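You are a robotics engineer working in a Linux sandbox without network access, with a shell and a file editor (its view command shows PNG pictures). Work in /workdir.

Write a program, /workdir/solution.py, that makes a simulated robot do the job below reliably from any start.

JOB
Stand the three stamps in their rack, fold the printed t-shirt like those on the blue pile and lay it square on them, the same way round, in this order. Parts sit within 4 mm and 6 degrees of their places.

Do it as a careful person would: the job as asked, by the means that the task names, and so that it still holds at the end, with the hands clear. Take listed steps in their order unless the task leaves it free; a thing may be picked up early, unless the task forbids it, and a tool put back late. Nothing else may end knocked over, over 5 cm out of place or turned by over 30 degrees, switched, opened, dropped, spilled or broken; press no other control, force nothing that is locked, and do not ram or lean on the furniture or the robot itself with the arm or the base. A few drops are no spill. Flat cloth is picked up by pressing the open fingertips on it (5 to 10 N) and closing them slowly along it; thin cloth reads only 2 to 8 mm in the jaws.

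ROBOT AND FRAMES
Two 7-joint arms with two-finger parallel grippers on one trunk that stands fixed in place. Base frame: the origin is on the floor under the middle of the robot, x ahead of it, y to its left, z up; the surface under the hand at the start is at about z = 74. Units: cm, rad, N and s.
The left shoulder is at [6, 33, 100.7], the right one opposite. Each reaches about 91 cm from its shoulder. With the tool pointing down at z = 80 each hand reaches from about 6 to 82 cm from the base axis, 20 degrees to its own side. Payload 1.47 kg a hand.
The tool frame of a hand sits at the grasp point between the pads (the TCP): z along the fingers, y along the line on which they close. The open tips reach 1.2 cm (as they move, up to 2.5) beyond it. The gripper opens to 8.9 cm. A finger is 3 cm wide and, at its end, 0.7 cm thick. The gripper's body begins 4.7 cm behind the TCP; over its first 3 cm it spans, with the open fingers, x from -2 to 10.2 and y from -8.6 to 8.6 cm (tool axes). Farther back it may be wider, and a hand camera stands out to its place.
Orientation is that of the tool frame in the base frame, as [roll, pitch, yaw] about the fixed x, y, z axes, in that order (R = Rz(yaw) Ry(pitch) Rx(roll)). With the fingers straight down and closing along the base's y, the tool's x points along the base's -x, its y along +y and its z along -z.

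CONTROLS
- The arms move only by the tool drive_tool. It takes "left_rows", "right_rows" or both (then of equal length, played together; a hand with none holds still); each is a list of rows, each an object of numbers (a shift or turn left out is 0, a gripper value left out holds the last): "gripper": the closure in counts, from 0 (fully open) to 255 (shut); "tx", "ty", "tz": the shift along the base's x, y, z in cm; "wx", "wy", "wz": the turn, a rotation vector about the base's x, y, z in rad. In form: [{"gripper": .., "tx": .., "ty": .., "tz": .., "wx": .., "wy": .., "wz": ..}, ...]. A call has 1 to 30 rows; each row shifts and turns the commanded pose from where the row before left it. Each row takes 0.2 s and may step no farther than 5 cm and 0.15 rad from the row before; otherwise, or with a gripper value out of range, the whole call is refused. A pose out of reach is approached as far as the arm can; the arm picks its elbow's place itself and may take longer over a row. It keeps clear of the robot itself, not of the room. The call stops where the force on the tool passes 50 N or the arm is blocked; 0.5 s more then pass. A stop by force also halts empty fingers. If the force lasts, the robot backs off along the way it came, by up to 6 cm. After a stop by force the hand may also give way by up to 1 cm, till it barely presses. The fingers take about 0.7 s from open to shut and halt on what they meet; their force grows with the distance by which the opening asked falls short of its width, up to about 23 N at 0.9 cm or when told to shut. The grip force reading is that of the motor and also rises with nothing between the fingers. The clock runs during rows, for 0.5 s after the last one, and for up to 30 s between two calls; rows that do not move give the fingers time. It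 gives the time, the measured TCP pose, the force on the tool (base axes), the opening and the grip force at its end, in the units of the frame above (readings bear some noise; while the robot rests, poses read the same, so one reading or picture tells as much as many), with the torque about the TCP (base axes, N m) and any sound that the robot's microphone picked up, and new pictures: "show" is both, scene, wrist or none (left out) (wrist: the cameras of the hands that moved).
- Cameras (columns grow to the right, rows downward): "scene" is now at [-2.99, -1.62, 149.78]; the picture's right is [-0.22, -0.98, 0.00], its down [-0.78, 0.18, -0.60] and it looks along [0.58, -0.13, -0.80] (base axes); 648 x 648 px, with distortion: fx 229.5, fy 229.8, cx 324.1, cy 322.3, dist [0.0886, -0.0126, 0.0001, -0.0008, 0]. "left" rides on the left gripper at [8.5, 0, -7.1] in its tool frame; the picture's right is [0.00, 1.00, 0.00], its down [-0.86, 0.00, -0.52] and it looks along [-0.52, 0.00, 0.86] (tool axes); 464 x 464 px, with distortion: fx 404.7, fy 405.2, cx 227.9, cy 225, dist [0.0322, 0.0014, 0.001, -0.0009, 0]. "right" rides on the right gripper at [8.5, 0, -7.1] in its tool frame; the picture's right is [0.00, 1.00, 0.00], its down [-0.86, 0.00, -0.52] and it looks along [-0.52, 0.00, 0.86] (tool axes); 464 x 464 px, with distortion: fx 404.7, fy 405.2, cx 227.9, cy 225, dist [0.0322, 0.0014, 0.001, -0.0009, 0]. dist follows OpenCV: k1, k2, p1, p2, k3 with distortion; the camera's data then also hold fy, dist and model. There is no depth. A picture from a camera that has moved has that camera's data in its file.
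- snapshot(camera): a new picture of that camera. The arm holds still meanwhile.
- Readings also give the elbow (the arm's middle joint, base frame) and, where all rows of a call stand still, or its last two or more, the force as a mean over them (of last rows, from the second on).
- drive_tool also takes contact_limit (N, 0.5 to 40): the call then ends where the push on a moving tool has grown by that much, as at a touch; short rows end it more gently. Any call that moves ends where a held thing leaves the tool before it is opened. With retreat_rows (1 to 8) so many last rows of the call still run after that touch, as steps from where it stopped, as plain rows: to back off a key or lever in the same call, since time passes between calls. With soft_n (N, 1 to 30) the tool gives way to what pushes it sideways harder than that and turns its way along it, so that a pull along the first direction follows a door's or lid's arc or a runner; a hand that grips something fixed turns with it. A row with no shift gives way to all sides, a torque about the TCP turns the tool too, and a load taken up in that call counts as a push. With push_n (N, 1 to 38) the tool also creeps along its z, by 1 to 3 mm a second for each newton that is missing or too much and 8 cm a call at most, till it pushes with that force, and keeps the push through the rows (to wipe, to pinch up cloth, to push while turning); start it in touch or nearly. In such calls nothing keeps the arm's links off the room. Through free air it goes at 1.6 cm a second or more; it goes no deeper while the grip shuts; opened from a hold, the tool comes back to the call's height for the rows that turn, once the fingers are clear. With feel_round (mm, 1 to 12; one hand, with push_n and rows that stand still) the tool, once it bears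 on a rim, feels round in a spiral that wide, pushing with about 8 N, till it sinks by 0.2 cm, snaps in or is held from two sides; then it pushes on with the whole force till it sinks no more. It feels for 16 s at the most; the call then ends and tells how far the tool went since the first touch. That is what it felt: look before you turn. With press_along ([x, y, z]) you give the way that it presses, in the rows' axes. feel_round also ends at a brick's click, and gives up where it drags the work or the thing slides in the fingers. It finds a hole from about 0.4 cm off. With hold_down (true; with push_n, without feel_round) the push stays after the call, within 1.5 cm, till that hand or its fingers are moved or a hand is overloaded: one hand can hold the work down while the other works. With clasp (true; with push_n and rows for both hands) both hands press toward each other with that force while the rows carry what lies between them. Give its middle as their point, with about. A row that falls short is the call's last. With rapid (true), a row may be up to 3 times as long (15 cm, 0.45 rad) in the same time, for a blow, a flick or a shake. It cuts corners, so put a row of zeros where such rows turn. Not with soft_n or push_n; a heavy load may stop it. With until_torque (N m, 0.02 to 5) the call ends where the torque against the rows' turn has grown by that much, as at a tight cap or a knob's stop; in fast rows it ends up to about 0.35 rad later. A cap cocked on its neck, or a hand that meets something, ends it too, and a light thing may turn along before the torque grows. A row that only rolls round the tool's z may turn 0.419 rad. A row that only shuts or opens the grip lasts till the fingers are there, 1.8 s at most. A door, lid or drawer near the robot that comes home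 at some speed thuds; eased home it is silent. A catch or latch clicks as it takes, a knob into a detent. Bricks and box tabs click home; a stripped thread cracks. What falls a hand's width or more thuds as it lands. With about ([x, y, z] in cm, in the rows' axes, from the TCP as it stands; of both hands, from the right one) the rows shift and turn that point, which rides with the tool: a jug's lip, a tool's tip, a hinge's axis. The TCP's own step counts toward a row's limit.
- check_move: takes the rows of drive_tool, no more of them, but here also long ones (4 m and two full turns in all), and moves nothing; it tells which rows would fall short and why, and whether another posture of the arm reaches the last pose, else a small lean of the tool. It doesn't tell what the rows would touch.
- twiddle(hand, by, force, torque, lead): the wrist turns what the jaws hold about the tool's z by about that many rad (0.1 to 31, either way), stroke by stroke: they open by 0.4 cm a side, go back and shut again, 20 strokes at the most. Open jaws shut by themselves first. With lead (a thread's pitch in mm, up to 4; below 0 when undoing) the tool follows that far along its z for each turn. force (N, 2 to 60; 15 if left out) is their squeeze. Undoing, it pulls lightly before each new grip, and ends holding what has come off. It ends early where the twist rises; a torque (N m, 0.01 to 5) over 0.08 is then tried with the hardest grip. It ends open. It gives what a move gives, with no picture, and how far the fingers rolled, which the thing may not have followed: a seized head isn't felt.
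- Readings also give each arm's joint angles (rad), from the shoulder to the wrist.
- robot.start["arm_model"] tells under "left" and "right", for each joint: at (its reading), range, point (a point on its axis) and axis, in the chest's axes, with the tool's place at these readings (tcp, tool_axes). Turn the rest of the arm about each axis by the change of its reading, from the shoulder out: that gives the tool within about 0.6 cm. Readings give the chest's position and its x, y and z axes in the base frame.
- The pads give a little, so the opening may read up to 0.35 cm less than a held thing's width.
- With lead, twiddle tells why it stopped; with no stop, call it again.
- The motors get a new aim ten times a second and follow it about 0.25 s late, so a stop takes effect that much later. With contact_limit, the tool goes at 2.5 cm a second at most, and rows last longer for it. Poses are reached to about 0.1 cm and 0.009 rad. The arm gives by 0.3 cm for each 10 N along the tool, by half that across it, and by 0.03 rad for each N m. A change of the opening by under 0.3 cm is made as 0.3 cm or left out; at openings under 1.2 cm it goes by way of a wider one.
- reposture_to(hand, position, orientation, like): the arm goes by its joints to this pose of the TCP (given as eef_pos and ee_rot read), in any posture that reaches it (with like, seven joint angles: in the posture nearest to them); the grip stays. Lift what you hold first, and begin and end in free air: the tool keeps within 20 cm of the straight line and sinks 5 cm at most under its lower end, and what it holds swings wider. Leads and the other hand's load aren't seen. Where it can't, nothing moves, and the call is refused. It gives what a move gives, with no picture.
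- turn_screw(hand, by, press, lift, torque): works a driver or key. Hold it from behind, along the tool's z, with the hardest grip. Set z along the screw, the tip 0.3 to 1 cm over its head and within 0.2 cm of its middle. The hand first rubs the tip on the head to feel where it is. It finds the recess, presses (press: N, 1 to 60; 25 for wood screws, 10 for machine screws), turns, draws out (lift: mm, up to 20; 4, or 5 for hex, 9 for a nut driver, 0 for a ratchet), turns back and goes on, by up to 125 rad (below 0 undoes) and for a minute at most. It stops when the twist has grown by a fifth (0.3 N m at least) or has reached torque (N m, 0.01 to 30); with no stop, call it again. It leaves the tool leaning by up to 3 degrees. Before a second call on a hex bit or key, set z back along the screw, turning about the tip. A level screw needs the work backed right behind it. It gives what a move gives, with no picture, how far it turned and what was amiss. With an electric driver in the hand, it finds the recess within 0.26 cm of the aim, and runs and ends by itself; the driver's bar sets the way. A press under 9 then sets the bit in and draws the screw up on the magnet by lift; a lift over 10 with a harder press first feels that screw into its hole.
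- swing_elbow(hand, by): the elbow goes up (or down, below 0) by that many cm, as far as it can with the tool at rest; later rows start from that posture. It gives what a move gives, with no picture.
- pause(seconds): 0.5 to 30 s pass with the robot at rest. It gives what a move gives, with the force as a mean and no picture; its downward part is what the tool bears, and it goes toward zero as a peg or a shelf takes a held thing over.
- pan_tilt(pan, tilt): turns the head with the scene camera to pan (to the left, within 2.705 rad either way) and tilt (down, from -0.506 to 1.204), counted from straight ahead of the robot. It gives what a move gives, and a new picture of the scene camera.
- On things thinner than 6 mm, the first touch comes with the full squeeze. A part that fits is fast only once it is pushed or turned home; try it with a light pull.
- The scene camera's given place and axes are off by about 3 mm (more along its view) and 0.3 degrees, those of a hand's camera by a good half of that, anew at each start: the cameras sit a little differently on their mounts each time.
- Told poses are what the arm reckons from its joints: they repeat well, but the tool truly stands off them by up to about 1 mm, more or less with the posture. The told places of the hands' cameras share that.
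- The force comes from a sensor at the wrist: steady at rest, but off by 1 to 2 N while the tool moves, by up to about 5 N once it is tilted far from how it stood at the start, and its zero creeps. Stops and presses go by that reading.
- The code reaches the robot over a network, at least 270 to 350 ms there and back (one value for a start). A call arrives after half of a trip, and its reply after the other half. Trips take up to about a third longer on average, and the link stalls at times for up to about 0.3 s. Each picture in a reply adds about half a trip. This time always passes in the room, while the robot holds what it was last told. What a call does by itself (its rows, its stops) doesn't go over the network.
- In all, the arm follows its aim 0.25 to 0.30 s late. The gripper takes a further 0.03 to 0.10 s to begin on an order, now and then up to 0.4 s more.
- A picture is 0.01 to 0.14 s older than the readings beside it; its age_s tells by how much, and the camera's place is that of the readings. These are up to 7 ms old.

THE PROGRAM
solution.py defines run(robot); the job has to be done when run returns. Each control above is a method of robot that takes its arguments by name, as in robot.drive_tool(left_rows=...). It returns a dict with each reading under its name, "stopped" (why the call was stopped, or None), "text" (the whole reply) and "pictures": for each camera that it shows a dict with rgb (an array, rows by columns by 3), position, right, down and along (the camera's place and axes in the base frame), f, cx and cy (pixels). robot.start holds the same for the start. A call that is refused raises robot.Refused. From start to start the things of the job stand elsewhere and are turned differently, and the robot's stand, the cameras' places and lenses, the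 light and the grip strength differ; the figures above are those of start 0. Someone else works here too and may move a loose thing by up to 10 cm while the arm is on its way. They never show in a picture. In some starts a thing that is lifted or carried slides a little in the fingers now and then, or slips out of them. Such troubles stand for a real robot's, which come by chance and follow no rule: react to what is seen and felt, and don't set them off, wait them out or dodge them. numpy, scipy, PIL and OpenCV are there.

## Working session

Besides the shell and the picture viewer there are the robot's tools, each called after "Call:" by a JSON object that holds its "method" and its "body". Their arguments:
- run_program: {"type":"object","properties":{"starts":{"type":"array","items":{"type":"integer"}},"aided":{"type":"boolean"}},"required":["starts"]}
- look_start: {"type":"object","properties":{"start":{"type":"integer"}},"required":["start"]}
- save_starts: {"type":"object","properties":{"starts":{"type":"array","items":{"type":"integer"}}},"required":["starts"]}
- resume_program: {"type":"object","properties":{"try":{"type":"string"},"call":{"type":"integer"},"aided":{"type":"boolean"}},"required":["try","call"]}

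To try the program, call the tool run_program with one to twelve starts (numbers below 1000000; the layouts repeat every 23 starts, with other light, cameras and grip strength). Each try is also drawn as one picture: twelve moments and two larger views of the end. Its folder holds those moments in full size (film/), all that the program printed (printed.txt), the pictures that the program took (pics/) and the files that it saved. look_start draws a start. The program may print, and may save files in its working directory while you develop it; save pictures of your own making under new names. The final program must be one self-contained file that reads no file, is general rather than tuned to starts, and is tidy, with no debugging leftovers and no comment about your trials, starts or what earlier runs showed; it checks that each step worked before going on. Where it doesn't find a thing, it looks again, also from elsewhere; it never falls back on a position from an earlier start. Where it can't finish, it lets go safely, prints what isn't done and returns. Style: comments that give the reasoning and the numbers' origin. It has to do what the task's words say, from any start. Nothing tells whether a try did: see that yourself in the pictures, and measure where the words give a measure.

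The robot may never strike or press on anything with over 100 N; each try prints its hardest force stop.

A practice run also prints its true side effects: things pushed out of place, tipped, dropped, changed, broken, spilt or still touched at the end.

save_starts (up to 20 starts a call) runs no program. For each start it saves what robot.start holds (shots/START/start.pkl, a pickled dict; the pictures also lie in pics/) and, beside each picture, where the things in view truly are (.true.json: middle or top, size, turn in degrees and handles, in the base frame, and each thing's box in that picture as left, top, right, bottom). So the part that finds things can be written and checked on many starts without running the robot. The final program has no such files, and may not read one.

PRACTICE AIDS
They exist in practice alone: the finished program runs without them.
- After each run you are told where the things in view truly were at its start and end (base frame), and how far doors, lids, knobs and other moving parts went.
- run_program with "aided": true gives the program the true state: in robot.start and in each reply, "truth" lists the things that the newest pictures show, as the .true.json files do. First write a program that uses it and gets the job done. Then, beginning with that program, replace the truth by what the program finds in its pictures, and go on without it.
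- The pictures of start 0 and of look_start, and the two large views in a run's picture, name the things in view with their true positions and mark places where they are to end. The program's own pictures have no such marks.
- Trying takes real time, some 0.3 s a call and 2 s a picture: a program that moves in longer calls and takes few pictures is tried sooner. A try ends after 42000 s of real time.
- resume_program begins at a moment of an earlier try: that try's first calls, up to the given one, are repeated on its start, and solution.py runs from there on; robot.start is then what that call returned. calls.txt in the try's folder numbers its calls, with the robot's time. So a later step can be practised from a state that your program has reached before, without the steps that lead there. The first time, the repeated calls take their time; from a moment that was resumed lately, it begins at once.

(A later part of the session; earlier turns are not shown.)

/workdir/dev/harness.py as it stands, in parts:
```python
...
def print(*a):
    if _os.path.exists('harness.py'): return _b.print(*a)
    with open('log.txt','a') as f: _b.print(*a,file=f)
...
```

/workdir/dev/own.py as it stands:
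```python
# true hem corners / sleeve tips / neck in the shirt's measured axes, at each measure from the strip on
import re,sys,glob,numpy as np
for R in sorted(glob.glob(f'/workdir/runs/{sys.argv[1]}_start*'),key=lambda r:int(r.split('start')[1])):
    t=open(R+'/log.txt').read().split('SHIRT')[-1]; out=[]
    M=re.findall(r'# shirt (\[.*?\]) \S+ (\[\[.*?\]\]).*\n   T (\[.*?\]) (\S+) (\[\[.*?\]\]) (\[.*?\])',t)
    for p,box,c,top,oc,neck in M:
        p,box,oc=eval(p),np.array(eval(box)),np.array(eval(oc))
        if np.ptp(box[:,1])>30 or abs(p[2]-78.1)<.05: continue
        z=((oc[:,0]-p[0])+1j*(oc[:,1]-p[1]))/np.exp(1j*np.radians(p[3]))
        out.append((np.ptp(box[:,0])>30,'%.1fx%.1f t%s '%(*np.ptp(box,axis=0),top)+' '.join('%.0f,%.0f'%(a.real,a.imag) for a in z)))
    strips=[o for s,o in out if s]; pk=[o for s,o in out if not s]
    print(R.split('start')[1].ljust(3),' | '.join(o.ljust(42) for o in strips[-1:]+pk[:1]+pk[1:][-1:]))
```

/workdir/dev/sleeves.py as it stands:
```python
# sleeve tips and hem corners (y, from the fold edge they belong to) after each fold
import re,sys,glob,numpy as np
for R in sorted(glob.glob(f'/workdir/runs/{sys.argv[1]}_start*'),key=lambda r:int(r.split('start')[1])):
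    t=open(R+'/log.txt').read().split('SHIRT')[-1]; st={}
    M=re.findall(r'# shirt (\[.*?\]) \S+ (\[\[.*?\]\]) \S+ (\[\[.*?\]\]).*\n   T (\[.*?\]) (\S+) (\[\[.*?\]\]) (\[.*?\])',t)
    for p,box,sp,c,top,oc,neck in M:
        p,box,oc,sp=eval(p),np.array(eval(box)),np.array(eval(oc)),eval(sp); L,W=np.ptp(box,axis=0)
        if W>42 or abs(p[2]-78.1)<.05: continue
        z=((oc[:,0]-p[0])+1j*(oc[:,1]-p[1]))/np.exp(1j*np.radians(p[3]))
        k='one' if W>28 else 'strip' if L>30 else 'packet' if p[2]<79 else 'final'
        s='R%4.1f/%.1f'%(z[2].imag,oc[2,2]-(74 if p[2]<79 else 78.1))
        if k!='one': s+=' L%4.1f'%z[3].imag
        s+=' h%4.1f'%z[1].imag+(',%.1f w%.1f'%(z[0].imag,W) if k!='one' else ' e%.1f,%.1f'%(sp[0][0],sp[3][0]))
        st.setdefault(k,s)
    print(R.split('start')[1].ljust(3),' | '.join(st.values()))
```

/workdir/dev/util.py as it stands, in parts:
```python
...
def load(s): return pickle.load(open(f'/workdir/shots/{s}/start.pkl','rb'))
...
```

Call:
{"method": "run_program", "body": {"starts": [25,26,27,29,30,34,35,36,37,40,43,45], "aided": true}}

```text
start 25: the program ran to its end; ended at 517 s after 202 calls; force stops 0; side effects: none; picture: runs/020_start25/film.png
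truly, at the start (base frame, cm): stamp rack middle [73.5, 23.8, 75.0], turned -161.0 degrees; carved stamp middle [58.0, 36.3, 76.3], turned -142.0 degrees; carved stamp middle [43.6, 17.3, 76.3], turned -40.0 degrees; carved stamp middle [63.2, 20.9, 76.3], turned 4.0 degrees; printed t-shirt middle [65.1, -15.0, 74.2], its own corners (two of the hem, then the upper outer ends) [[42.0, 1.7, 74.2], [42.0, -31.6, 74.2], [76.6, -40.2, 74.3], [76.6, 10.2, 74.3]], the middle of its top edge [85.4, -15.0, 74.2], 100% lying open
truly, at the end (base frame, cm): stamp rack middle [72.9, 23.9, 75.0], turned -159.0 degrees; carved stamp middle [70.8, 29.6, 77.3], turned -160.0 degrees; carved stamp middle [75.2, 18.0, 77.3], turned 21.0 degrees; carved stamp middle [73.0, 23.8, 77.3], turned 20.0 degrees; printed t-shirt middle [54.1, -48.4, 79.5], its own corners (two of the hem, then the upper outer ends) [[61.2, -45.1, 79.3], [61.5, -52.8, 78.9], [61.3, -47.0, 78.7], [58.1, -53.2, 79.5]], the middle of its top edge [65.7, -48.4, 78.3], 29% lying open; folded blue t-shirt middle [56.2, -48.6, 77.1], turned -95.0 degrees; folded blue t-shirt middle [57.2, -49.9, 75.0], turned -98.0 degrees

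start 26: the program ran to its end; ended at 498 s after 186 calls; force stops 0; side effects: none; picture: runs/020_start26/film.png
truly, at the start (base frame, cm): stamp rack middle [66.5, 21.9, 75.0], turned -172.0 degrees; carved stamp middle [53.7, 10.3, 76.3], turned 59.0 degrees; carved stamp middle [51.5, 27.2, 76.3], turned 165.0 degrees; carved stamp middle [43.0, 14.1, 76.3], turned -87.0 degrees; printed t-shirt middle [65.1, -15.0, 74.2], its own corners (two of the hem, then the upper outer ends) [[42.0, 1.7, 74.2], [42.0, -31.6, 74.2], [76.6, -40.2, 74.3], [76.6, 10.2, 74.3]], the middle of its top edge [85.4, -15.0, 74.2], 100% lying open
truly, at the end (base frame, cm): stamp rack middle [66.0, 22.3, 75.0], turned -173.0 degrees; carved stamp middle [66.1, 22.3, 77.3], turned 7.0 degrees; carved stamp middle [65.3, 28.4, 77.3], turned -173.0 degrees; carved stamp middle [66.9, 16.2, 77.3], turned 8.0 degrees; printed t-shirt middle [62.1, -52.3, 79.4], its own corners (two of the hem, then the upper outer ends) [[70.3, -49.7, 79.1], [71.3, -52.5, 79.2], [66.5, -47.6, 79.3], [66.0, -56.3, 79.4]], the middle of its top edge [73.4, -52.0, 78.3], 26% lying open; folded blue t-shirt middle [63.3, -53.8, 77.1], turned -92.0 degrees; folded blue t-shirt middle [64.4, -54.9, 75.0], turned -95.0 degrees

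start 27: the program ran to its end; ended at 462 s after 173 calls; force stops 0; side effects: none; picture: runs/020_start27/film.png
truly, at the start (base frame, cm): stamp rack middle [65.5, 29.1, 75.0], turned -174.0 degrees; carved stamp middle [44.8, 11.5, 76.3], turned 112.0 degrees; carved stamp middle [55.7, -0.6, 76.3], turned -89.0 degrees; carved stamp middle [48.2, 4.2, 76.3], turned -172.0 degrees; printed t-shirt middle [65.1, -25.0, 74.2], its own corners (two of the hem, then the upper outer ends) [[42.0, -8.3, 74.2], [42.0, -41.6, 74.2], [76.6, -50.2, 74.3], [76.6, 0.2, 74.3]], the middle of its top edge [85.4, -25.0, 74.2], 100% lying open
truly, at the end (base frame, cm): stamp rack middle [65.1, 29.4, 75.0], turned -173.0 degrees; carved stamp middle [66.0, 23.2, 77.3], turned -172.0 degrees; carved stamp middle [65.2, 29.3, 77.3], turned 7.0 degrees; carved stamp middle [64.4, 35.5, 77.3], turned -174.0 degrees; printed t-shirt middle [56.9, -65.6, 79.4], its own corners (two of the hem, then the upper outer ends) [[64.1, -60.4, 79.2], [65.6, -62.6, 79.2], [60.3, -58.8, 79.1], [61.3, -68.3, 79.4]], the middle of its top edge [67.3, -61.5, 78.3], 26% lying open; folded blue t-shirt middle [59.1, -66.0, 77.1], turned -75.0 degrees; folded blue t-shirt middle [60.4, -65.8, 75.0], turned -78.0 degrees

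start 29: the program ran to its end; ended at 516 s after 197 calls; force stops 0; side effects: none; picture: runs/020_start29/film.png
truly, at the start (base frame, cm): stamp rack middle [71.0, 27.4, 75.0], turned -111.0 degrees; carved stamp middle [70.2, 15.3, 76.3], turned 98.0 degrees; carved stamp middle [57.0, 2.0, 76.3], turned -91.0 degrees; carved stamp middle [51.9, 19.0, 76.3], turned -20.0 degrees; printed t-shirt middle [65.1, -20.0, 74.2], its own corners (two of the hem, then the upper outer ends) [[42.0, -3.3, 74.2], [42.0, -36.6, 74.2], [76.6, -45.2, 74.3], [76.6, 5.2, 74.3]], the middle of its top edge [85.4, -20.0, 74.2], 100% lying open
truly, at the end (base frame, cm): stamp rack middle [70.5, 27.3, 75.0], turned -110.0 degrees; carved stamp middle [70.6, 27.4, 77.3], turned 70.0 degrees; carved stamp middle [76.3, 25.2, 77.3], turned -110.0 degrees; carved stamp middle [64.7, 29.6, 77.3], turned 69.0 degrees; printed t-shirt middle [58.7, -57.0, 79.5], its own corners (two of the hem, then the upper outer ends) [[61.8, -54.3, 79.4], [66.0, -60.2, 79.7], [64.2, -52.8, 79.8], [62.2, -61.1, 79.6]], the middle of its top edge [70.2, -56.5, 78.3], 26% lying open; folded blue t-shirt middle [59.7, -58.2, 77.1], turned -93.0 degrees; folded blue t-shirt middle [60.7, -59.4, 75.0], turned -95.0 degrees

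start 30: the program ran to its end; ended at 554 s after 204 calls; force stops 0; side effects: none; picture: runs/020_start30/film.png
truly, at the start (base frame, cm): stamp rack middle [54.9, 11.7, 75.0], turned -85.0 degrees; carved stamp middle [38.0, 11.6, 76.3], turned -103.0 degrees; carved stamp middle [40.2, -4.3, 76.3], turned 2.0 degrees; carved stamp middle [51.1, -10.3, 76.3], turned -4.0 degrees; printed t-shirt middle [60.1, -30.0, 74.2], its own corners (two of the hem, then the upper outer ends) [[37.0, -13.3, 74.2], [37.0, -46.6, 74.2], [71.6, -55.2, 74.3], [71.6, -4.8, 74.3]], the middle of its top edge [80.4, -30.0, 74.2], 100% lying open; folded blue t-shirt middle [54.0, -66.6, 77.1], turned -101.0 degrees
truly, at the end (base frame, cm): stamp rack middle [54.5, 12.0, 75.0], turned -85.0 degrees; carved stamp middle [60.8, 12.5, 77.3], turned -86.0 degrees; carved stamp middle [48.5, 11.5, 77.3], turned 95.0 degrees; carved stamp middle [54.6, 12.0, 77.3], turned 95.0 degrees; printed t-shirt middle [52.5, -65.4, 79.4], its own corners (two of the hem, then the upper outer ends) [[61.3, -63.5, 79.2], [61.5, -69.3, 79.0], [58.8, -63.3, 79.1], [55.0, -69.9, 79.4]], the middle of its top edge [63.8, -66.3, 78.3], 26% lying open; folded blue t-shirt middle [54.0, -66.6, 77.1], turned -101.0 degrees; folded blue t-shirt middle [54.8, -67.9, 75.0], turned -104.0 degrees

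start 34: the program ran to its end; ended at 513 s after 183 calls; force stops 0; side effects: none; picture: runs/020_start34/film.png
truly, at the start (base frame, cm): stamp rack middle [74.0, 19.0, 75.0], turned 53.0 degrees; carved stamp middle [49.0, -3.5, 76.3], turned -133.0 degrees; carved stamp middle [57.9, 0.8, 76.3], turned 102.0 degrees; carved stamp middle [68.4, -9.0, 76.3], turned 162.0 degrees; printed t-shirt middle [70.1, -30.0, 74.2], its own corners (two of the hem, then the upper outer ends) [[47.0, -13.3, 74.2], [47.0, -46.6, 74.2], [81.6, -55.2, 74.3], [81.6, -4.8, 74.3]], the middle of its top edge [90.4, -30.0, 74.2], 100% lying open
truly, at the end (base frame, cm): stamp rack middle [73.6, 18.9, 75.0], turned 53.0 degrees; carved stamp middle [78.7, 15.2, 77.3], turned -127.0 degrees; carved stamp middle [73.7, 18.9, 77.3], turned 52.0 degrees; carved stamp middle [68.7, 22.6, 77.3], turned -127.0 degrees; printed t-shirt middle [69.0, -68.6, 79.5], its own corners (two of the hem, then the upper outer ends) [[75.2, -65.4, 79.7], [77.9, -71.2, 79.1], [75.1, -66.2, 80.3], [73.2, -74.5, 79.6]], the middle of its top edge [80.4, -70.8, 78.3], 27% lying open; folded blue t-shirt middle [70.0, -69.1, 77.1], turned -95.0 degrees; folded blue t-shirt middle [71.0, -70.4, 75.0], turned -98.0 degrees

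start 35: the program ran to its end; ended at 576 s after 222 calls; force stops 0; side effects: none; picture: runs/020_start35/film.png
truly, at the start (base frame, cm): stamp rack middle [60.7, 19.5, 75.0], turned -86.0 degrees; carved stamp middle [54.4, -5.2, 76.3], turned 171.0 degrees; carved stamp middle [57.5, 3.8, 76.3], turned -52.0 degrees; carved stamp middle [65.1, 4.8, 76.3], turned 38.0 degrees; printed t-shirt middle [70.1, -30.0, 74.2], its own corners (two of the hem, then the upper outer ends) [[47.0, -13.3, 74.2], [47.0, -46.6, 74.2], [81.6, -55.2, 74.3], [81.6, -4.8, 74.3]], the middle of its top edge [90.4, -30.0, 74.2], 100% lying open
truly, at the end (base frame, cm): stamp rack middle [60.3, 19.7, 75.0], turned -85.0 degrees; carved stamp middle [54.2, 19.2, 77.3], turned -85.0 degrees; carved stamp middle [66.5, 20.3, 77.3], turned -86.0 degrees; carved stamp middle [60.4, 19.7, 77.3], turned 95.0 degrees; printed t-shirt middle [66.9, -68.7, 79.4], its own corners (two of the hem, then the upper outer ends) [[74.3, -65.6, 79.4], [74.7, -71.5, 79.3], [72.6, -68.8, 78.7], [71.7, -74.5, 79.9]], the middle of its top edge [78.1, -69.0, 78.3], 27% lying open; folded blue t-shirt middle [68.0, -69.5, 77.1], turned -92.0 degrees; folded blue t-shirt middle [69.1, -70.5, 75.0], turned -95.0 degrees

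start 36: the program ran to its end; ended at 469 s after 174 calls; force stops 0; side effects: none; picture: runs/020_start36/film.png
truly, at the start (base frame, cm): stamp rack middle [67.7, 10.6, 75.0], turned -88.0 degrees; carved stamp middle [59.9, 20.1, 76.3], turned -46.0 degrees; carved stamp middle [45.5, -6.5, 76.3], turned 19.0 degrees; carved stamp middle [58.3, -0.7, 76.3], turned -76.0 degrees; printed t-shirt middle [60.1, -30.0, 74.2], its own corners (two of the hem, then the upper outer ends) [[37.0, -13.3, 74.2], [37.0, -46.6, 74.2], [71.6, -55.2, 74.3], [71.6, -4.8, 74.3]], the middle of its top edge [80.4, -30.0, 74.2], 100% lying open
truly, at the end (base frame, cm): stamp rack middle [67.5, 10.8, 75.0], turned -88.0 degrees; carved stamp middle [73.8, 11.0, 77.3], turned -88.0 degrees; carved stamp middle [61.4, 10.5, 77.3], turned 93.0 degrees; carved stamp middle [67.6, 10.7, 77.3], turned -88.0 degrees; printed t-shirt middle [50.0, -71.5, 79.6], its own corners (two of the hem, then the upper outer ends) [[52.6, -67.5, 78.7], [57.4, -69.5, 79.1], [53.6, -66.2, 78.6], [55.6, -74.3, 79.7]], the middle of its top edge [59.8, -65.1, 78.3], 27% lying open; folded blue t-shirt middle [52.3, -71.2, 77.1], turned -63.0 degrees; folded blue t-shirt middle [53.6, -71.8, 75.0], turned -65.0 degrees

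start 37: the program ran to its end; ended at 513 s after 196 calls; force stops 0; side effects: none; picture: runs/020_start37/film.png
truly, at the start (base frame, cm): stamp rack middle [62.9, 20.0, 75.0], turned 112.0 degrees; carved stamp middle [47.5, 8.0, 76.3], turned -3.0 degrees; carved stamp middle [64.9, -4.1, 76.3], turned 113.0 degrees; carved stamp middle [54.3, -3.6, 76.3], turned 10.0 degrees; printed t-shirt middle [70.1, -30.0, 74.2], its own corners (two of the hem, then the upper outer ends) [[47.0, -13.3, 74.2], [47.0, -46.6, 74.2], [81.6, -55.2, 74.3], [81.6, -4.8, 74.3]], the middle of its top edge [90.4, -30.0, 74.2], 100% lying open
truly, at the end (base frame, cm): stamp rack middle [62.4, 20.3, 75.0], turned 110.0 degrees; carved stamp middle [62.5, 20.3, 77.3], turned -69.0 degrees; carved stamp middle [68.3, 22.4, 77.3], turned 110.0 degrees; carved stamp middle [56.6, 18.1, 77.3], turned 111.0 degrees; printed t-shirt middle [57.8, -67.2, 79.4], its own corners (two of the hem, then the upper outer ends) [[65.7, -62.2, 79.1], [67.1, -69.3, 78.9], [63.6, -64.8, 78.7], [63.3, -71.2, 79.8]], the middle of its top edge [69.6, -66.3, 78.3], 27% lying open; folded blue t-shirt middle [59.5, -67.7, 77.1], turned -85.0 degrees; folded blue t-shirt middle [60.9, -68.1, 75.0], turned -87.0 degrees

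start 40: the program ran to its end; ended at 514 s after 194 calls; force stops 0; side effects: none; picture: runs/020_start40/film.png
truly, at the start (base frame, cm): stamp rack middle [64.4, 28.6, 75.0], turned -5.0 degrees; carved stamp middle [55.9, 32.5, 76.3], turned -2.0 degrees; carved stamp middle [42.4, 20.5, 76.3], turned 58.0 degrees; carved stamp middle [54.0, 17.4, 76.3], turned 122.0 degrees; printed t-shirt middle [65.1, -10.0, 74.2], its own corners (two of the hem, then the upper outer ends) [[42.0, 6.7, 74.2], [42.0, -26.6, 74.2], [76.6, -35.2, 74.3], [76.6, 15.2, 74.3]], the middle of its top edge [85.4, -10.0, 74.2], 100% lying open
truly, at the end (base frame, cm): stamp rack middle [63.8, 28.7, 75.0], turned -6.0 degrees; carved stamp middle [64.6, 34.9, 77.3], turned -7.0 degrees; carved stamp middle [63.9, 28.7, 77.3], turned -6.0 degrees; carved stamp middle [63.2, 22.5, 77.3], turned 174.0 degrees; printed t-shirt middle [54.8, -46.6, 79.4], its own corners (two of the hem, then the upper outer ends) [[62.5, -42.0, 78.9], [63.7, -47.3, 78.9], [61.1, -43.3, 79.0], [59.0, -50.1, 79.5]], the middle of its top edge [66.0, -43.0, 78.3], 27% lying open; folded blue t-shirt middle [56.6, -46.6, 77.1], turned -79.0 degrees; folded blue t-shirt middle [58.0, -46.5, 75.0], turned -82.0 degrees

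start 43: the program ran to its end; ended at 478 s after 176 calls; force stops 0; side effects: none; picture: runs/020_start43/film.png
truly, at the start (base frame, cm): stamp rack middle [65.5, 32.0, 75.0], turned 27.0 degrees; carved stamp middle [38.5, 33.8, 76.3], turned 22.0 degrees; carved stamp middle [53.2, 17.2, 76.3], turned -131.0 degrees; carved stamp middle [42.7, 10.9, 76.3], turned -99.0 degrees; printed t-shirt middle [60.1, -10.0, 74.2], its own corners (two of the hem, then the upper outer ends) [[37.0, 6.7, 74.2], [37.0, -26.6, 74.2], [71.6, -35.2, 74.3], [71.6, 15.2, 74.3]], the middle of its top edge [80.4, -10.0, 74.2], 100% lying open
truly, at the end (base frame, cm): stamp rack middle [65.0, 32.2, 75.0], turned 28.0 degrees; carved stamp middle [62.1, 37.7, 77.3], turned 27.0 degrees; carved stamp middle [65.1, 32.2, 77.3], turned -153.0 degrees; carved stamp middle [67.9, 26.7, 77.3], turned -151.0 degrees; printed t-shirt middle [61.2, -47.3, 79.4], its own corners (two of the hem, then the upper outer ends) [[68.6, -44.6, 79.7], [69.4, -51.2, 79.0], [67.9, -45.6, 78.8], [64.3, -51.5, 79.5]], the middle of its top edge [72.3, -49.7, 78.3], 27% lying open; folded blue t-shirt middle [62.3, -48.4, 77.1], turned -104.0 degrees; folded blue t-shirt middle [63.0, -49.6, 75.0], turned -106.0 degrees

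start 45: the program ran to its end; ended at 436 s after 163 calls; force stops 0; side effects: none; picture: runs/020_start45/film.png
truly, at the start (base frame, cm): stamp rack middle [62.8, 26.8, 75.0], turned -74.0 degrees; carved stamp middle [60.0, 6.9, 76.3], turned 127.0 degrees; carved stamp middle [51.1, 5.1, 76.3], turned -57.0 degrees; carved stamp middle [41.7, 3.8, 76.3], turned 88.0 degrees; printed t-shirt middle [60.1, -20.0, 74.2], its own corners (two of the hem, then the upper outer ends) [[37.0, -3.3, 74.2], [37.0, -36.6, 74.2], [71.6, -45.2, 74.3], [71.6, 5.2, 74.3]], the middle of its top edge [80.4, -20.0, 74.2], 100% lying open
truly, at the end (base frame, cm): stamp rack middle [62.5, 26.9, 75.0], turned -75.0 degrees; carved stamp middle [68.6, 28.5, 77.3], turned 105.0 degrees; carved stamp middle [56.6, 25.2, 77.3], turned -74.0 degrees; carved stamp middle [62.6, 26.9, 77.3], turned 106.0 degrees; printed t-shirt middle [60.0, -58.2, 79.6], its own corners (two of the hem, then the upper outer ends) [[63.6, -55.4, 79.6], [69.9, -60.1, 79.3], [64.4, -54.4, 80.2], [62.9, -62.5, 79.8]], the middle of its top edge [71.2, -58.1, 78.7], 25% lying open; folded blue t-shirt middle [61.1, -58.6, 77.1], turned -89.0 degrees; folded blue t-shirt middle [62.2, -59.3, 75.0], turned -91.0 degrees
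```

```bash
cd /workdir/dev; python own.py 020; python sleeves.py 020; cd ../runs; for d in $(ls -d 020_start*); do echo "$d $(grep -h 'VARIANT\|# turn\|lean sideways\|# shoulders\|Looking\|TROUBLE' $d/log.txt | tr -d '\n#' | tr -s ' ') $(grep -ho 'edges up to.*' $d/log.txt | tail -1| sed 's/[a-z,'"'"']//g'| tr -s ' ')"; done; cd ../dev; python st.py 020 all -1 6; cp a.png final020.png
```

```text
25  35.9x19.0 t77.8 -12,3 -12,-5 7,3 6,-6      | 23.0x20.2 t77.8 9,3 10,-5 9,2 7,-5         | 22.8x20.7 t82.0 10,3 10,-5 10,1 7,-5      
26  35.6x17.2 t76.8 -12,0 -12,-3 7,4 7,-5      | 23.2x17.7 t77.4 10,1 10,-2 8,3 7,-5        | 23.1x19.8 t81.5 12,2 12,-1 8,5 7,-4       
27  35.0x16.2 t77.5 -11,2 -11,-0 7,5 7,-3      | 22.9x16.9 t77.6 8,4 10,1 9,6 7,-3          | 23.0x19.3 t81.3 12,3 13,0 9,6 7,-3        
29  35.1x18.3 t77.6 -11,3 -12,-5 6,5 6,-5      | 22.5x18.0 t77.6 6,3 9,-5 8,4 6,-5          | 22.7x19.6 t81.6 7,3 11,-3 9,4 7,-4        
30  35.3x17.7 t77.3 -11,2 -10,-3 7,3 6,-5      | 23.1x17.5 t77.4 10,3 11,-3 9,3 6,-5        | 22.9x19.3 t81.9 12,3 13,-3 9,3 6,-4       
34  34.9x18.2 t77.3 -10,4 -10,-2 5,5 7,-5      | 23.1x18.0 t77.8 7,5 9,-1 8,5 7,-5          | 22.8x18.5 t81.8 9,5 12,-0 9,5 8,-4        
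35  34.5x17.4 t77.9 -12,2 -10,-2 7,-0 8,-5     | 23.3x17.4 t77.5 7,2 9,-3 8,-0 8,-5         | 22.9x18.9 t81.4 11,4 11,-2 9,1 8,-5       
36  35.0x17.5 t77.3 -11,3 -12,-1 6,3 6,-5      | 23.1x17.6 t77.9 7,2 9,-2 8,3 6,-5          | 23.2x19.1 t82.3 8,2 11,-2 9,3 7,-5        
37  34.9x18.5 t77.0 -10,3 -10,-4 5,1 7,-5      | 23.3x18.2 t77.6 10,4 11,-4 9,1 8,-5        | 22.9x19.0 t81.6 12,4 12,-3 10,2 8,-4      
40  35.6x18.0 t77.5 -11,3 -11,-3 6,2 6,-5      | 23.1x18.4 t77.7 10,3 10,-3 9,2 6,-4        | 23.5x19.3 t81.5 12,3 12,-3 10,2 7,-4      
43  34.8x18.1 t77.1 -10,3 -11,-3 7,2 6,-4      | 23.1x18.4 t77.6 9,3 9,-3 8,2 6,-4          | 23.1x19.5 t81.8 10,3 12,-3 10,2 7,-4      
45  35.0x17.2 t77.7 -11,4 -12,-2 5,6 6,-3      | 22.8x17.6 t78.0 6,4 11,-3 8,5 6,-3         | 22.3x18.3 t81.9 8,4 14,-2 8,4 6,-4        
25  R 4.9/0.1 h-2.9 e-8.0,-8.2 | R 3.2/0.1 L-5.4 h-4.6,3.3 w18.5 | R 1.7/0.4 L-4.7 h-4.5,3.4 w20.2 | R 1.1/0.7 L-5.2 h-4.8,2.7 w20.9
26  R 4.2/0.1 h-2.9 e-8.8,-8.9 | R 4.1/0.1 L-4.4 h-2.1,1.6 w17.1 | R 3.2/1.5 L-4.9 h-2.1,1.1 w17.7 | R 4.2/1.3 L-4.3 h-1.1,1.7 w20.2
27  R 4.4/0.1 h-2.6 e-7.7,-7.8 | R 4.8/0.1 L-2.8 h-1.7,2.7 w16.0 | R 5.9/1.3 L-3.4 h 0.7,3.7 w16.9 | R 5.8/1.0 L-3.4 h 0.3,2.9 w19.3
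29  R 4.8/0.1 h-6.3 e-9.1,-8.5 | R 4.4/0.1 L-4.9 h-7.3,3.0 w18.3 | R 4.2/1.7 L-4.7 h-4.7,2.9 w18.0 | R 4.2/1.9 L-4.2 h-3.7,2.5 w20.1
30  R 3.5/0.1 h-1.6 e-7.9,-8.1 | R 3.1/0.1 L-4.3 h-2.7,2.5 w17.5 | R 2.5/1.0 L-4.5 h-3.2,2.7 w17.5 | R 3.0/1.0 L-3.9 h-2.8,3.0 w19.3
34  R 5.7/0.1 h-3.6 e-7.9,-7.4 | R 5.4/0.1 L-4.8 h-3.5,5.1 w17.7 | R 4.7/1.2 L-4.5 h-0.6,5.1 w18.0 | R 4.6/2.2 L-3.8 h-0.1,5.4 w18.5
35  R 4.2/0.1 h-2.7 e-8.5,-7.9 | R 3.7/0.1 L-5.1 h-1.4,2.5 w16.9 | R-0.4/1.0 L-5.4 h-2.6,2.3 w17.4 | R-0.0/0.6 L-5.1 h-2.4,2.8 w19.8
36  R 3.9/0.1 h-1.3 e-8.2,-8.2 | R 3.3/0.1 L-5.0 h-1.0,2.8 w17.1 | R 2.9/0.5 L-4.6 h-2.2,2.4 w17.6 | R 3.0/0.5 L-5.0 h-1.8,2.4 w19.1
37  R 2.7/0.1 h-2.3 e-8.2,-7.9 | R 1.7/0.1 L-4.4 h-3.1,3.7 w18.2 | R 1.1/0.6 L-4.6 h-4.3,4.2 w18.2 | R 1.9/0.6 L-4.4 h-3.1,4.1 w19.0
40  R 2.9/0.1 h-2.5 e-8.2,-8.4 | R 2.2/0.1 L-4.6 h-3.4,3.2 w17.7 | R 2.1/0.4 L-4.3 h-2.8,3.3 w18.4 | R 1.7/0.9 L-4.2 h-2.8,2.6 w19.3
43  R 3.4/0.1 h-1.6 e-8.2,-8.2 | R 2.6/0.1 L-3.2 h-3.4,2.5 w18.2 | R 2.1/1.2 L-3.7 h-3.1,3.1 w18.4 | R 1.9/0.8 L-4.2 h-3.3,3.5 w19.8
45  R 4.9/0.1 h-3.5 e-7.6,-7.7 | R 5.7/0.1 L-3.2 h-3.2,3.0 w16.9 | R 4.5/2.0 L-3.3 h-2.6,3.9 w17.6 | R 4.5/2.1 L-3.5 h-1.6,3.5 w18.3
020_start25 VARIANT 13 {'top1': 18, 'in1': -13, 'end1': 4.5, 'top2': 16.7} turn 20.0 lean sideways 0.0 shoulders -9.49 11.13  1.1 1.8 6 .
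020_start26 VARIANT 18 None turn 30.0 lean sideways 24.0 shoulders -8.7 11.31  1.3 0.9 7 
020_start27 VARIANT 4 {'line': 8.2} turn 20.0 lean sideways 9.0 shoulders -8.73 10.15  1.5 0.4 7 
020_start29 VARIANT 15 None turn 25.0 lean sideways 15.0 shoulders -8.72 11.45  0.9 0.7 6 .
020_start30 VARIANT 12 None turn 30.0 lean sideways 12.0 shoulders -8.75 10.36  1.1 0.4 8 
020_start34 VARIANT 0 None turn 75.0 lean sideways 39.0 shoulders -8.64 9.91  0.5 -0.1 0 .
020_start35 VARIANT 0 None turn 60.0 lean sideways 33.0 shoulders -8.68 11.0  0.5 0.0 4 .
020_start36 VARIANT 19 None turn 20.0 lean sideways 0.0 shoulders -8.71 10.15  1.5 0.3 5 .
020_start37 VARIANT 1 None turn 20.0 lean sideways 15.0 shoulders -8.62 10.18  0.7 0.1 5 .
020_start40 VARIANT 8 None turn 20.0 lean sideways 0.0 shoulders -8.82 10.34  1.1 0.6 5 .
020_start43 VARIANT 5 None turn 40.0 lean sideways 21.0 shoulders -8.66 10.82  1.1 0.6 8 
020_start45 VARIANT 4 {'line': 8.2} turn 20.0 lean sideways 18.0 shoulders -8.59 9.54  0.1 -0.6 2 .
```

View /workdir/dev/final020.png

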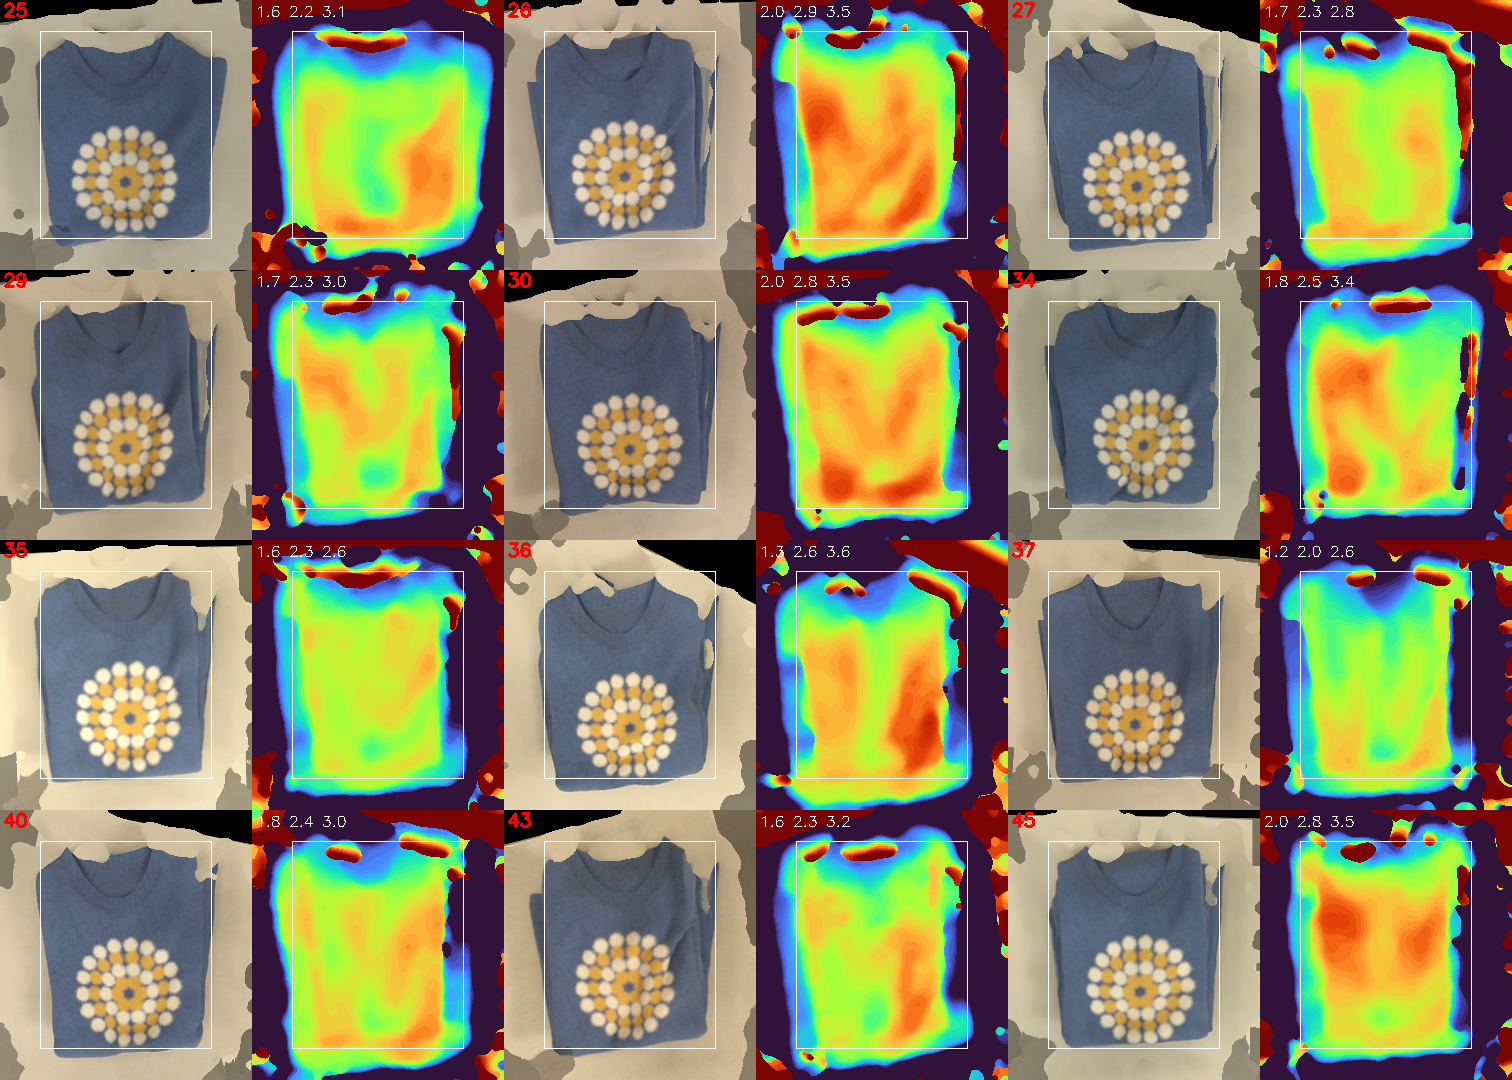

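```bash
cd /workdir/dev; cat > land.py <<'E'
# one line per try: the packet before and right after the drag, in the true pile's axes
import re,sys,glob,pickle,numpy as np
for r in sys.argv[1:]:
  for R in sorted(glob.glob(f'/workdir/runs/{r}_start*'),key=lambda r:int(r.split('start')[1])):
    txt=open(R+'/log.txt').read()
    if '# beside' not in txt: continue
    L=pickle.load(open(R+'/log.pkl','rb')); n0=int(re.findall(r'@(\d+)',txt.split('PACKET')[1])[0])
    p=[t for l in L if l[0]<n0+3 for t in l[4] or [] if t['name'].startswith('folded') and t['centre'][2]>76][-1]
    c=complex(*p['centre'][:2]); h=np.exp(1j*np.radians(p['yaw']+90)); o=lambda v:(complex(*v[:2])-c)/h
    a,b=txt.split('# beside')[:2]; pat=r'# shirt (\[.*?\]) \S+ (\[\[.*?\]\]).*\n   T (\[.*?\]) (\S+) (\[\[.*?\]\]) (\[.*?\])'
    if not re.findall(pat,b): continue
    A=[eval(x) for x in re.findall(pat,a)[-1]]; B=[eval(x) for x in re.findall(pat,b)[0]]; seen=eval(re.findall(r'# pile (.*)',txt)[-1])
    ax=lambda X:np.angle(o(X[5])-o(X[2]),deg=True)
    print(R[14:].ljust(12),'turn',re.findall(r'# turn (\d+)',txt)[-1],'side %2s'%re.findall(r'sideways (\d+)',txt)[-1],'pile err %4.1f %4.1f %4.1f'%(o(seen).real,o(seen).imag,seen[3]-p['yaw']-90),
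      '| seen yaw %3.0f true %3.0f off %4.1f w %.1f'%(A[0][3]-p['yaw']-90,ax(A),-np.mean(A[1],0)[1],np.ptp(A[1],axis=0)[1]),'| c %4.1f %4.1f neck %4.1f %4.1f ax %3.0f top %.1f'%(o(B[2]).real,o(B[2]).imag,o(B[5]).real,o(B[5]).imag,ax(B),B[3]))
E
python land.py 018 019 020
```

```text
018_start2   turn 20 side  0 pile err -0.0 -0.0 -0.2 | seen yaw  19 true  25 off  0.2 w 20.0 | c -1.2  0.4 neck  9.9  2.8 ax  12 top 81.5
018_start3   turn 30 side 27 pile err  0.0 -0.1 -1.0 | seen yaw  32 true  32 off -0.6 w 19.0 | c -1.5 -0.6 neck  9.4 -2.0 ax  -7 top 81.6
018_start7   turn 30 side  9 pile err -0.2 -0.2 -1.0 | seen yaw  31 true  32 off -0.2 w 18.9 | c -1.6 -0.4 neck 10.0 -1.0 ax  -3 top 82.2
018_start11  turn 70 side 42 pile err -0.1  0.1  0.5 | seen yaw  72 true  74 off -0.4 w 18.3 | c -1.2  1.1 neck  9.3  3.5 ax  13 top 82.6
018_start12  turn 65 side 33 pile err  0.0 -0.1 -1.0 | seen yaw  56 true  58 off -0.0 w 18.6 | c -1.1 -0.4 neck 10.0 -2.3 ax  -9 top 82.3
018_start13  turn 20 side  0 pile err  0.3  0.1  0.0 | seen yaw  12 true  13 off  0.0 w 19.4 | c -2.3  0.8 neck  9.9  2.1 ax   6 top 82.1
018_start14  turn 20 side 21 pile err  0.3  0.2 -0.5 | seen yaw  22 true  23 off -0.6 w 19.6 | c -1.4  0.4 neck 10.3  0.7 ax   1 top 81.6
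018_start17  turn 20 side  0 pile err -0.0  0.1 -0.2 | seen yaw  19 true  26 off  0.6 w 20.1 | c -1.6  0.4 neck 10.0  2.1 ax   8 top 82.2
018_start18  turn 40 side 18 pile err  0.1  0.0 -0.5 | seen yaw  41 true  43 off -0.3 w 19.0 | c -1.5 -0.4 neck  9.6 -1.9 ax  -8 top 81.6
018_start19  turn 70 side 33 pile err -0.1  0.0  0.0 | seen yaw  65 true  64 off -0.4 w 18.8 | c -1.5 -0.5 neck  9.6 -1.7 ax  -6 top 82.1
018_start20  turn 40 side 24 pile err  0.2  0.1 -0.2 | seen yaw  40 true  40 off -0.5 w 19.4 | c -1.5 -0.5 neck  9.6 -1.7 ax  -6 top 82.2
018_start22  turn 20 side 18 pile err  0.2 -0.0  0.2 | seen yaw  22 true  21 off -0.9 w 19.6 | c -0.8 -0.2 neck 10.3 -1.1 ax  -5 top 81.6
019_start0   turn 25 side  0 pile err  0.1 -0.0 -0.2 | seen yaw  26 true  30 off -0.0 w 19.4 | c -2.2 -0.2 neck  9.5 -0.4 ax  -1 top 81.8
019_start1   turn 25 side  0 pile err  0.1  0.1  0.5 | seen yaw  24 true  26 off -0.2 w 19.8 | c -1.8  0.2 neck  9.7  1.6 ax   7 top 81.9
019_start4   turn 20 side  6 pile err -0.2 -0.1 -0.5 | seen yaw  20 true  22 off -0.1 w 18.3 | c -1.3 -0.1 neck  9.6  0.0 ax   0 top 83.2
019_start5   turn 20 side  0 pile err  0.0  0.0 -0.8 | seen yaw  16 true  25 off  0.5 w 20.2 | c -2.6 -0.4 neck  9.4  1.7 ax  10 top 81.9
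019_start6   turn 20 side 12 pile err  0.2 -0.2  0.0 | seen yaw  16 true  20 off  0.2 w 20.3 | c -1.0  0.2 neck  8.6  1.4 ax   7 top 82.3
019_start8   turn 20 side  0 pile err  0.2 -0.2 -0.5 | seen yaw  16 true  16 off  0.1 w 19.4 | c -2.0  0.1 neck  9.6 -0.3 ax  -2 top 81.8
019_start9   turn 20 side  0 pile err -0.0 -0.2 -0.2 | seen yaw  19 true  19 off -0.3 w 19.3 | c -2.1  0.3 neck  9.7  0.4 ax   1 top 81.7
019_start10  turn 20 side  0 pile err  0.0  0.1  0.0 | seen yaw  20 true  23 off  0.4 w 21.3 | c -1.5  0.3 neck 10.2  1.3 ax   5 top 82.0
019_start12  turn 60 side 24 pile err  0.0 -0.1 -0.5 | seen yaw  48 true  52 off -0.2 w 19.6 | c -1.3  1.1 neck 10.0  3.0 ax   9 top 82.3
019_start18  turn 40 side 15 pile err  0.2  0.0 -0.5 | seen yaw  37 true  38 off -0.6 w 20.2 | c -1.8  0.0 neck 10.0  0.8 ax   4 top 81.7
019_start19  turn 70 side 24 pile err -0.1 -0.0  0.2 | seen yaw  64 true  67 off -0.1 w 19.4 | c -1.9 -0.4 neck 10.3 -0.3 ax   1 top 81.4
019_start20  turn 40 side 21 pile err  0.2  0.1  0.0 | seen yaw  40 true  41 off -0.2 w 19.5 | c -1.4  1.4 neck 10.5  2.8 ax   7 top 82.0
020_start25  turn 20 side  0 pile err  0.2 -0.1 -1.0 | seen yaw  17 true  26 off  0.1 w 20.1 | c -2.2  0.4 neck  9.1  2.6 ax  11 top 82.0
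020_start26  turn 30 side 24 pile err  0.1  0.1 -1.0 | seen yaw  31 true  34 off  0.1 w 17.7 | c -1.4  1.7 neck  9.8  3.1 ax   8 top 81.5
020_start27  turn 20 side  9 pile err -0.1 -0.1 -0.5 | seen yaw  20 true  21 off -1.0 w 16.9 | c -2.0  1.0 neck  9.1  2.2 ax   7 top 81.3
020_start29  turn 25 side 15 pile err -0.1 -0.1  0.2 | seen yaw  29 true  32 off -0.2 w 17.5 | c -1.2  1.4 neck 10.0  3.5 ax  11 top 81.8
020_start30  turn 30 side 12 pile err  0.2 -0.0 -1.0 | seen yaw  31 true  31 off -0.4 w 17.4 | c -1.7  0.9 neck  9.6  2.2 ax   6 top 81.9
020_start34  turn 75 side 39 pile err  0.0 -0.2 -0.5 | seen yaw  80 true  74 off -1.2 w 18.2 | c -1.0  0.4 neck 10.5 -0.8 ax  -6 top 81.8
020_start35  turn 60 side 33 pile err  0.0 -0.0  0.0 | seen yaw  60 true  58 off -0.8 w 17.2 | c -1.1  1.1 neck  9.9  2.3 ax   7 top 81.5
020_start36  turn 20 side  0 pile err -0.2  0.0 -0.5 | seen yaw  18 true  20 off -0.4 w 17.6 | c -2.2  0.8 neck  9.5  2.0 ax   6 top 82.3
020_start37  turn 20 side 15 pile err  0.1  0.0 -0.5 | seen yaw  20 true  18 off -0.7 w 18.2 | c -1.6  0.6 neck 10.2  0.5 ax  -1 top 81.6
020_start40  turn 20 side  0 pile err -0.0 -0.3  0.2 | seen yaw  20 true  23 off -0.4 w 18.1 | c -1.8  0.3 neck  9.9  1.7 ax   7 top 81.5
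020_start43  turn 40 side 21 pile err -0.1  0.2 -0.2 | seen yaw  43 true  44 off -0.2 w 17.8 | c -1.4  1.2 neck  9.8  2.7 ax   7 top 82.1
020_start45  turn 20 side 18 pile err  0.1 -0.2  0.5 | seen yaw  25 true  23 off -0.9 w 17.0 | c -1.1  0.4 neck 10.1  0.3 ax  -0 top 81.9
```

```bash
cd /workdir/dev; python st.py 020 25,26,29,35,43 1,2 4; grep -h "# shirt\|# move\|STRIP\|HALF\|PACKET" ../runs/020_start25/log.txt | cut -c1-200
```

```text
   # shirt [51.46, -48.22, 78.1, -6.0] 355.97 [[-5.75, -9.19], [15.76, 8.98]] 4.03 [[-8.6, 8.05], [-8.77, 8.63], [-9.04, 8.81]]
   # shirt [70.28, -14.95, 74.4, 0.0] 1524.64 [[-27.98, -25.66], [16.69, 25.67]] 0.77 [[-9.16, 16.5], [-16.5, 16.5], [-16.5, 16.5], [-25.16, 25.0], [-16.5, 16.5]]
   # move [-6.0, 12.0, -60.0] [1.65, 0.0, 0.0, 0.0, 0.0, 0.0, 0.0, 0.0]
   # shirt [61.93, -6.95, 74.4, -59.75] 1558.56 [[-27.94, -25.76], [16.68, 25.7]] 0.36 [[-14.47, 16.5], [-16.46, 16.49], [-16.52, 16.46], [-25.0, 25.11], [-16.28, 16.36]]
   # move [-1.0, -10.0, -15.0] [0.0, 0.0, 0.0, 0.0, 0.0, 0.0, 0.0, 0.0]
   # shirt [59.8, -17.11, 74.4, -74.75] 1551.42 [[-27.83, -24.4], [16.5, 25.76]] 0.35 [[-16.52, 16.43], [-16.48, 16.38], [-16.48, 16.36], [-24.37, 25.76], [-16.44, 15.54]]
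   # shirt [53.79, -18.54, 75.0, -74.75] 1108.5 [[-27.98, -8.36], [16.41, 25.4]] 0.7 [[-8.02, 15.56], [-8.18, 15.77], [-8.34, 16.0], [-8.25, 25.05], [-8.1, 15.32]]
   # shirt [55.73, -17.89, 75.0, -75.5] 760.33 [[-28.36, -9.77], [16.29, 8.71]] 0.55 [[-9.1, 8.65], [-9.42, 8.05], [-9.29, 8.17], [-9.33, 8.45], [-9.76, 8.55]]
STRIP
   # move [15.0, 7.0, 60.0] [0.0, 0.0, 0.0, 0.0, 0.0, 0.0, 0.0, 0.0]
   # shirt [74.39, -7.63, 75.0, -16.75] 751.94 [[-28.1, -10.06], [15.91, 8.6]] 0.26 [[-9.22, 8.15], [-9.51, 7.74], [-9.41, 8.04], [-9.55, 8.38], [-10.05, 8.58]]
   # shirt [70.84, -6.27, 75.0, -15.0] 623.11 [[-19.63, -9.99], [16.29, 9.03]] 1.81 [[-9.63, 8.38], [-9.68, 8.4], [-9.74, 8.73]]
HALF
   # shirt [45.5, 0.27, 76.0, -15.0] 408.08 [[-7.03, -10.5], [15.96, 9.69]] 2.66 [[-9.94, 8.62], [-9.99, 9.17], [-10.38, 9.66]]
PACKET
   # shirt [51.46, -48.19, 78.1, -6.0] 353.36 [[-5.77, -9.03], [15.72, 8.95]] 1.22 [[-8.58, 8.09], [-8.71, 8.55], [-8.93, 8.85]]
   # shirt [81.85, -45.48, 76.0, 12.25] 404.89 [[-7.34, -10.2], [15.92, 9.94]] 0.79 [[-9.73, 8.51], [-9.79, 9.35], [-10.12, 9.92]]
   # shirt [50.94, -47.61, 79.6, 2.5] 414.92 [[-6.86, -11.83], [16.22, 9.09]] 1.84 [[-9.39, 8.5], [-10.49, 8.74], [-11.58, 8.97]]
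   # shirt [51.08, -47.99, 79.6, -0.25] 409.78 [[-6.81, -11.86], [16.02, 8.81]] 1.58 [[-9.41, 8.59], [-10.39, 8.78], [-11.7, 8.81]]
```

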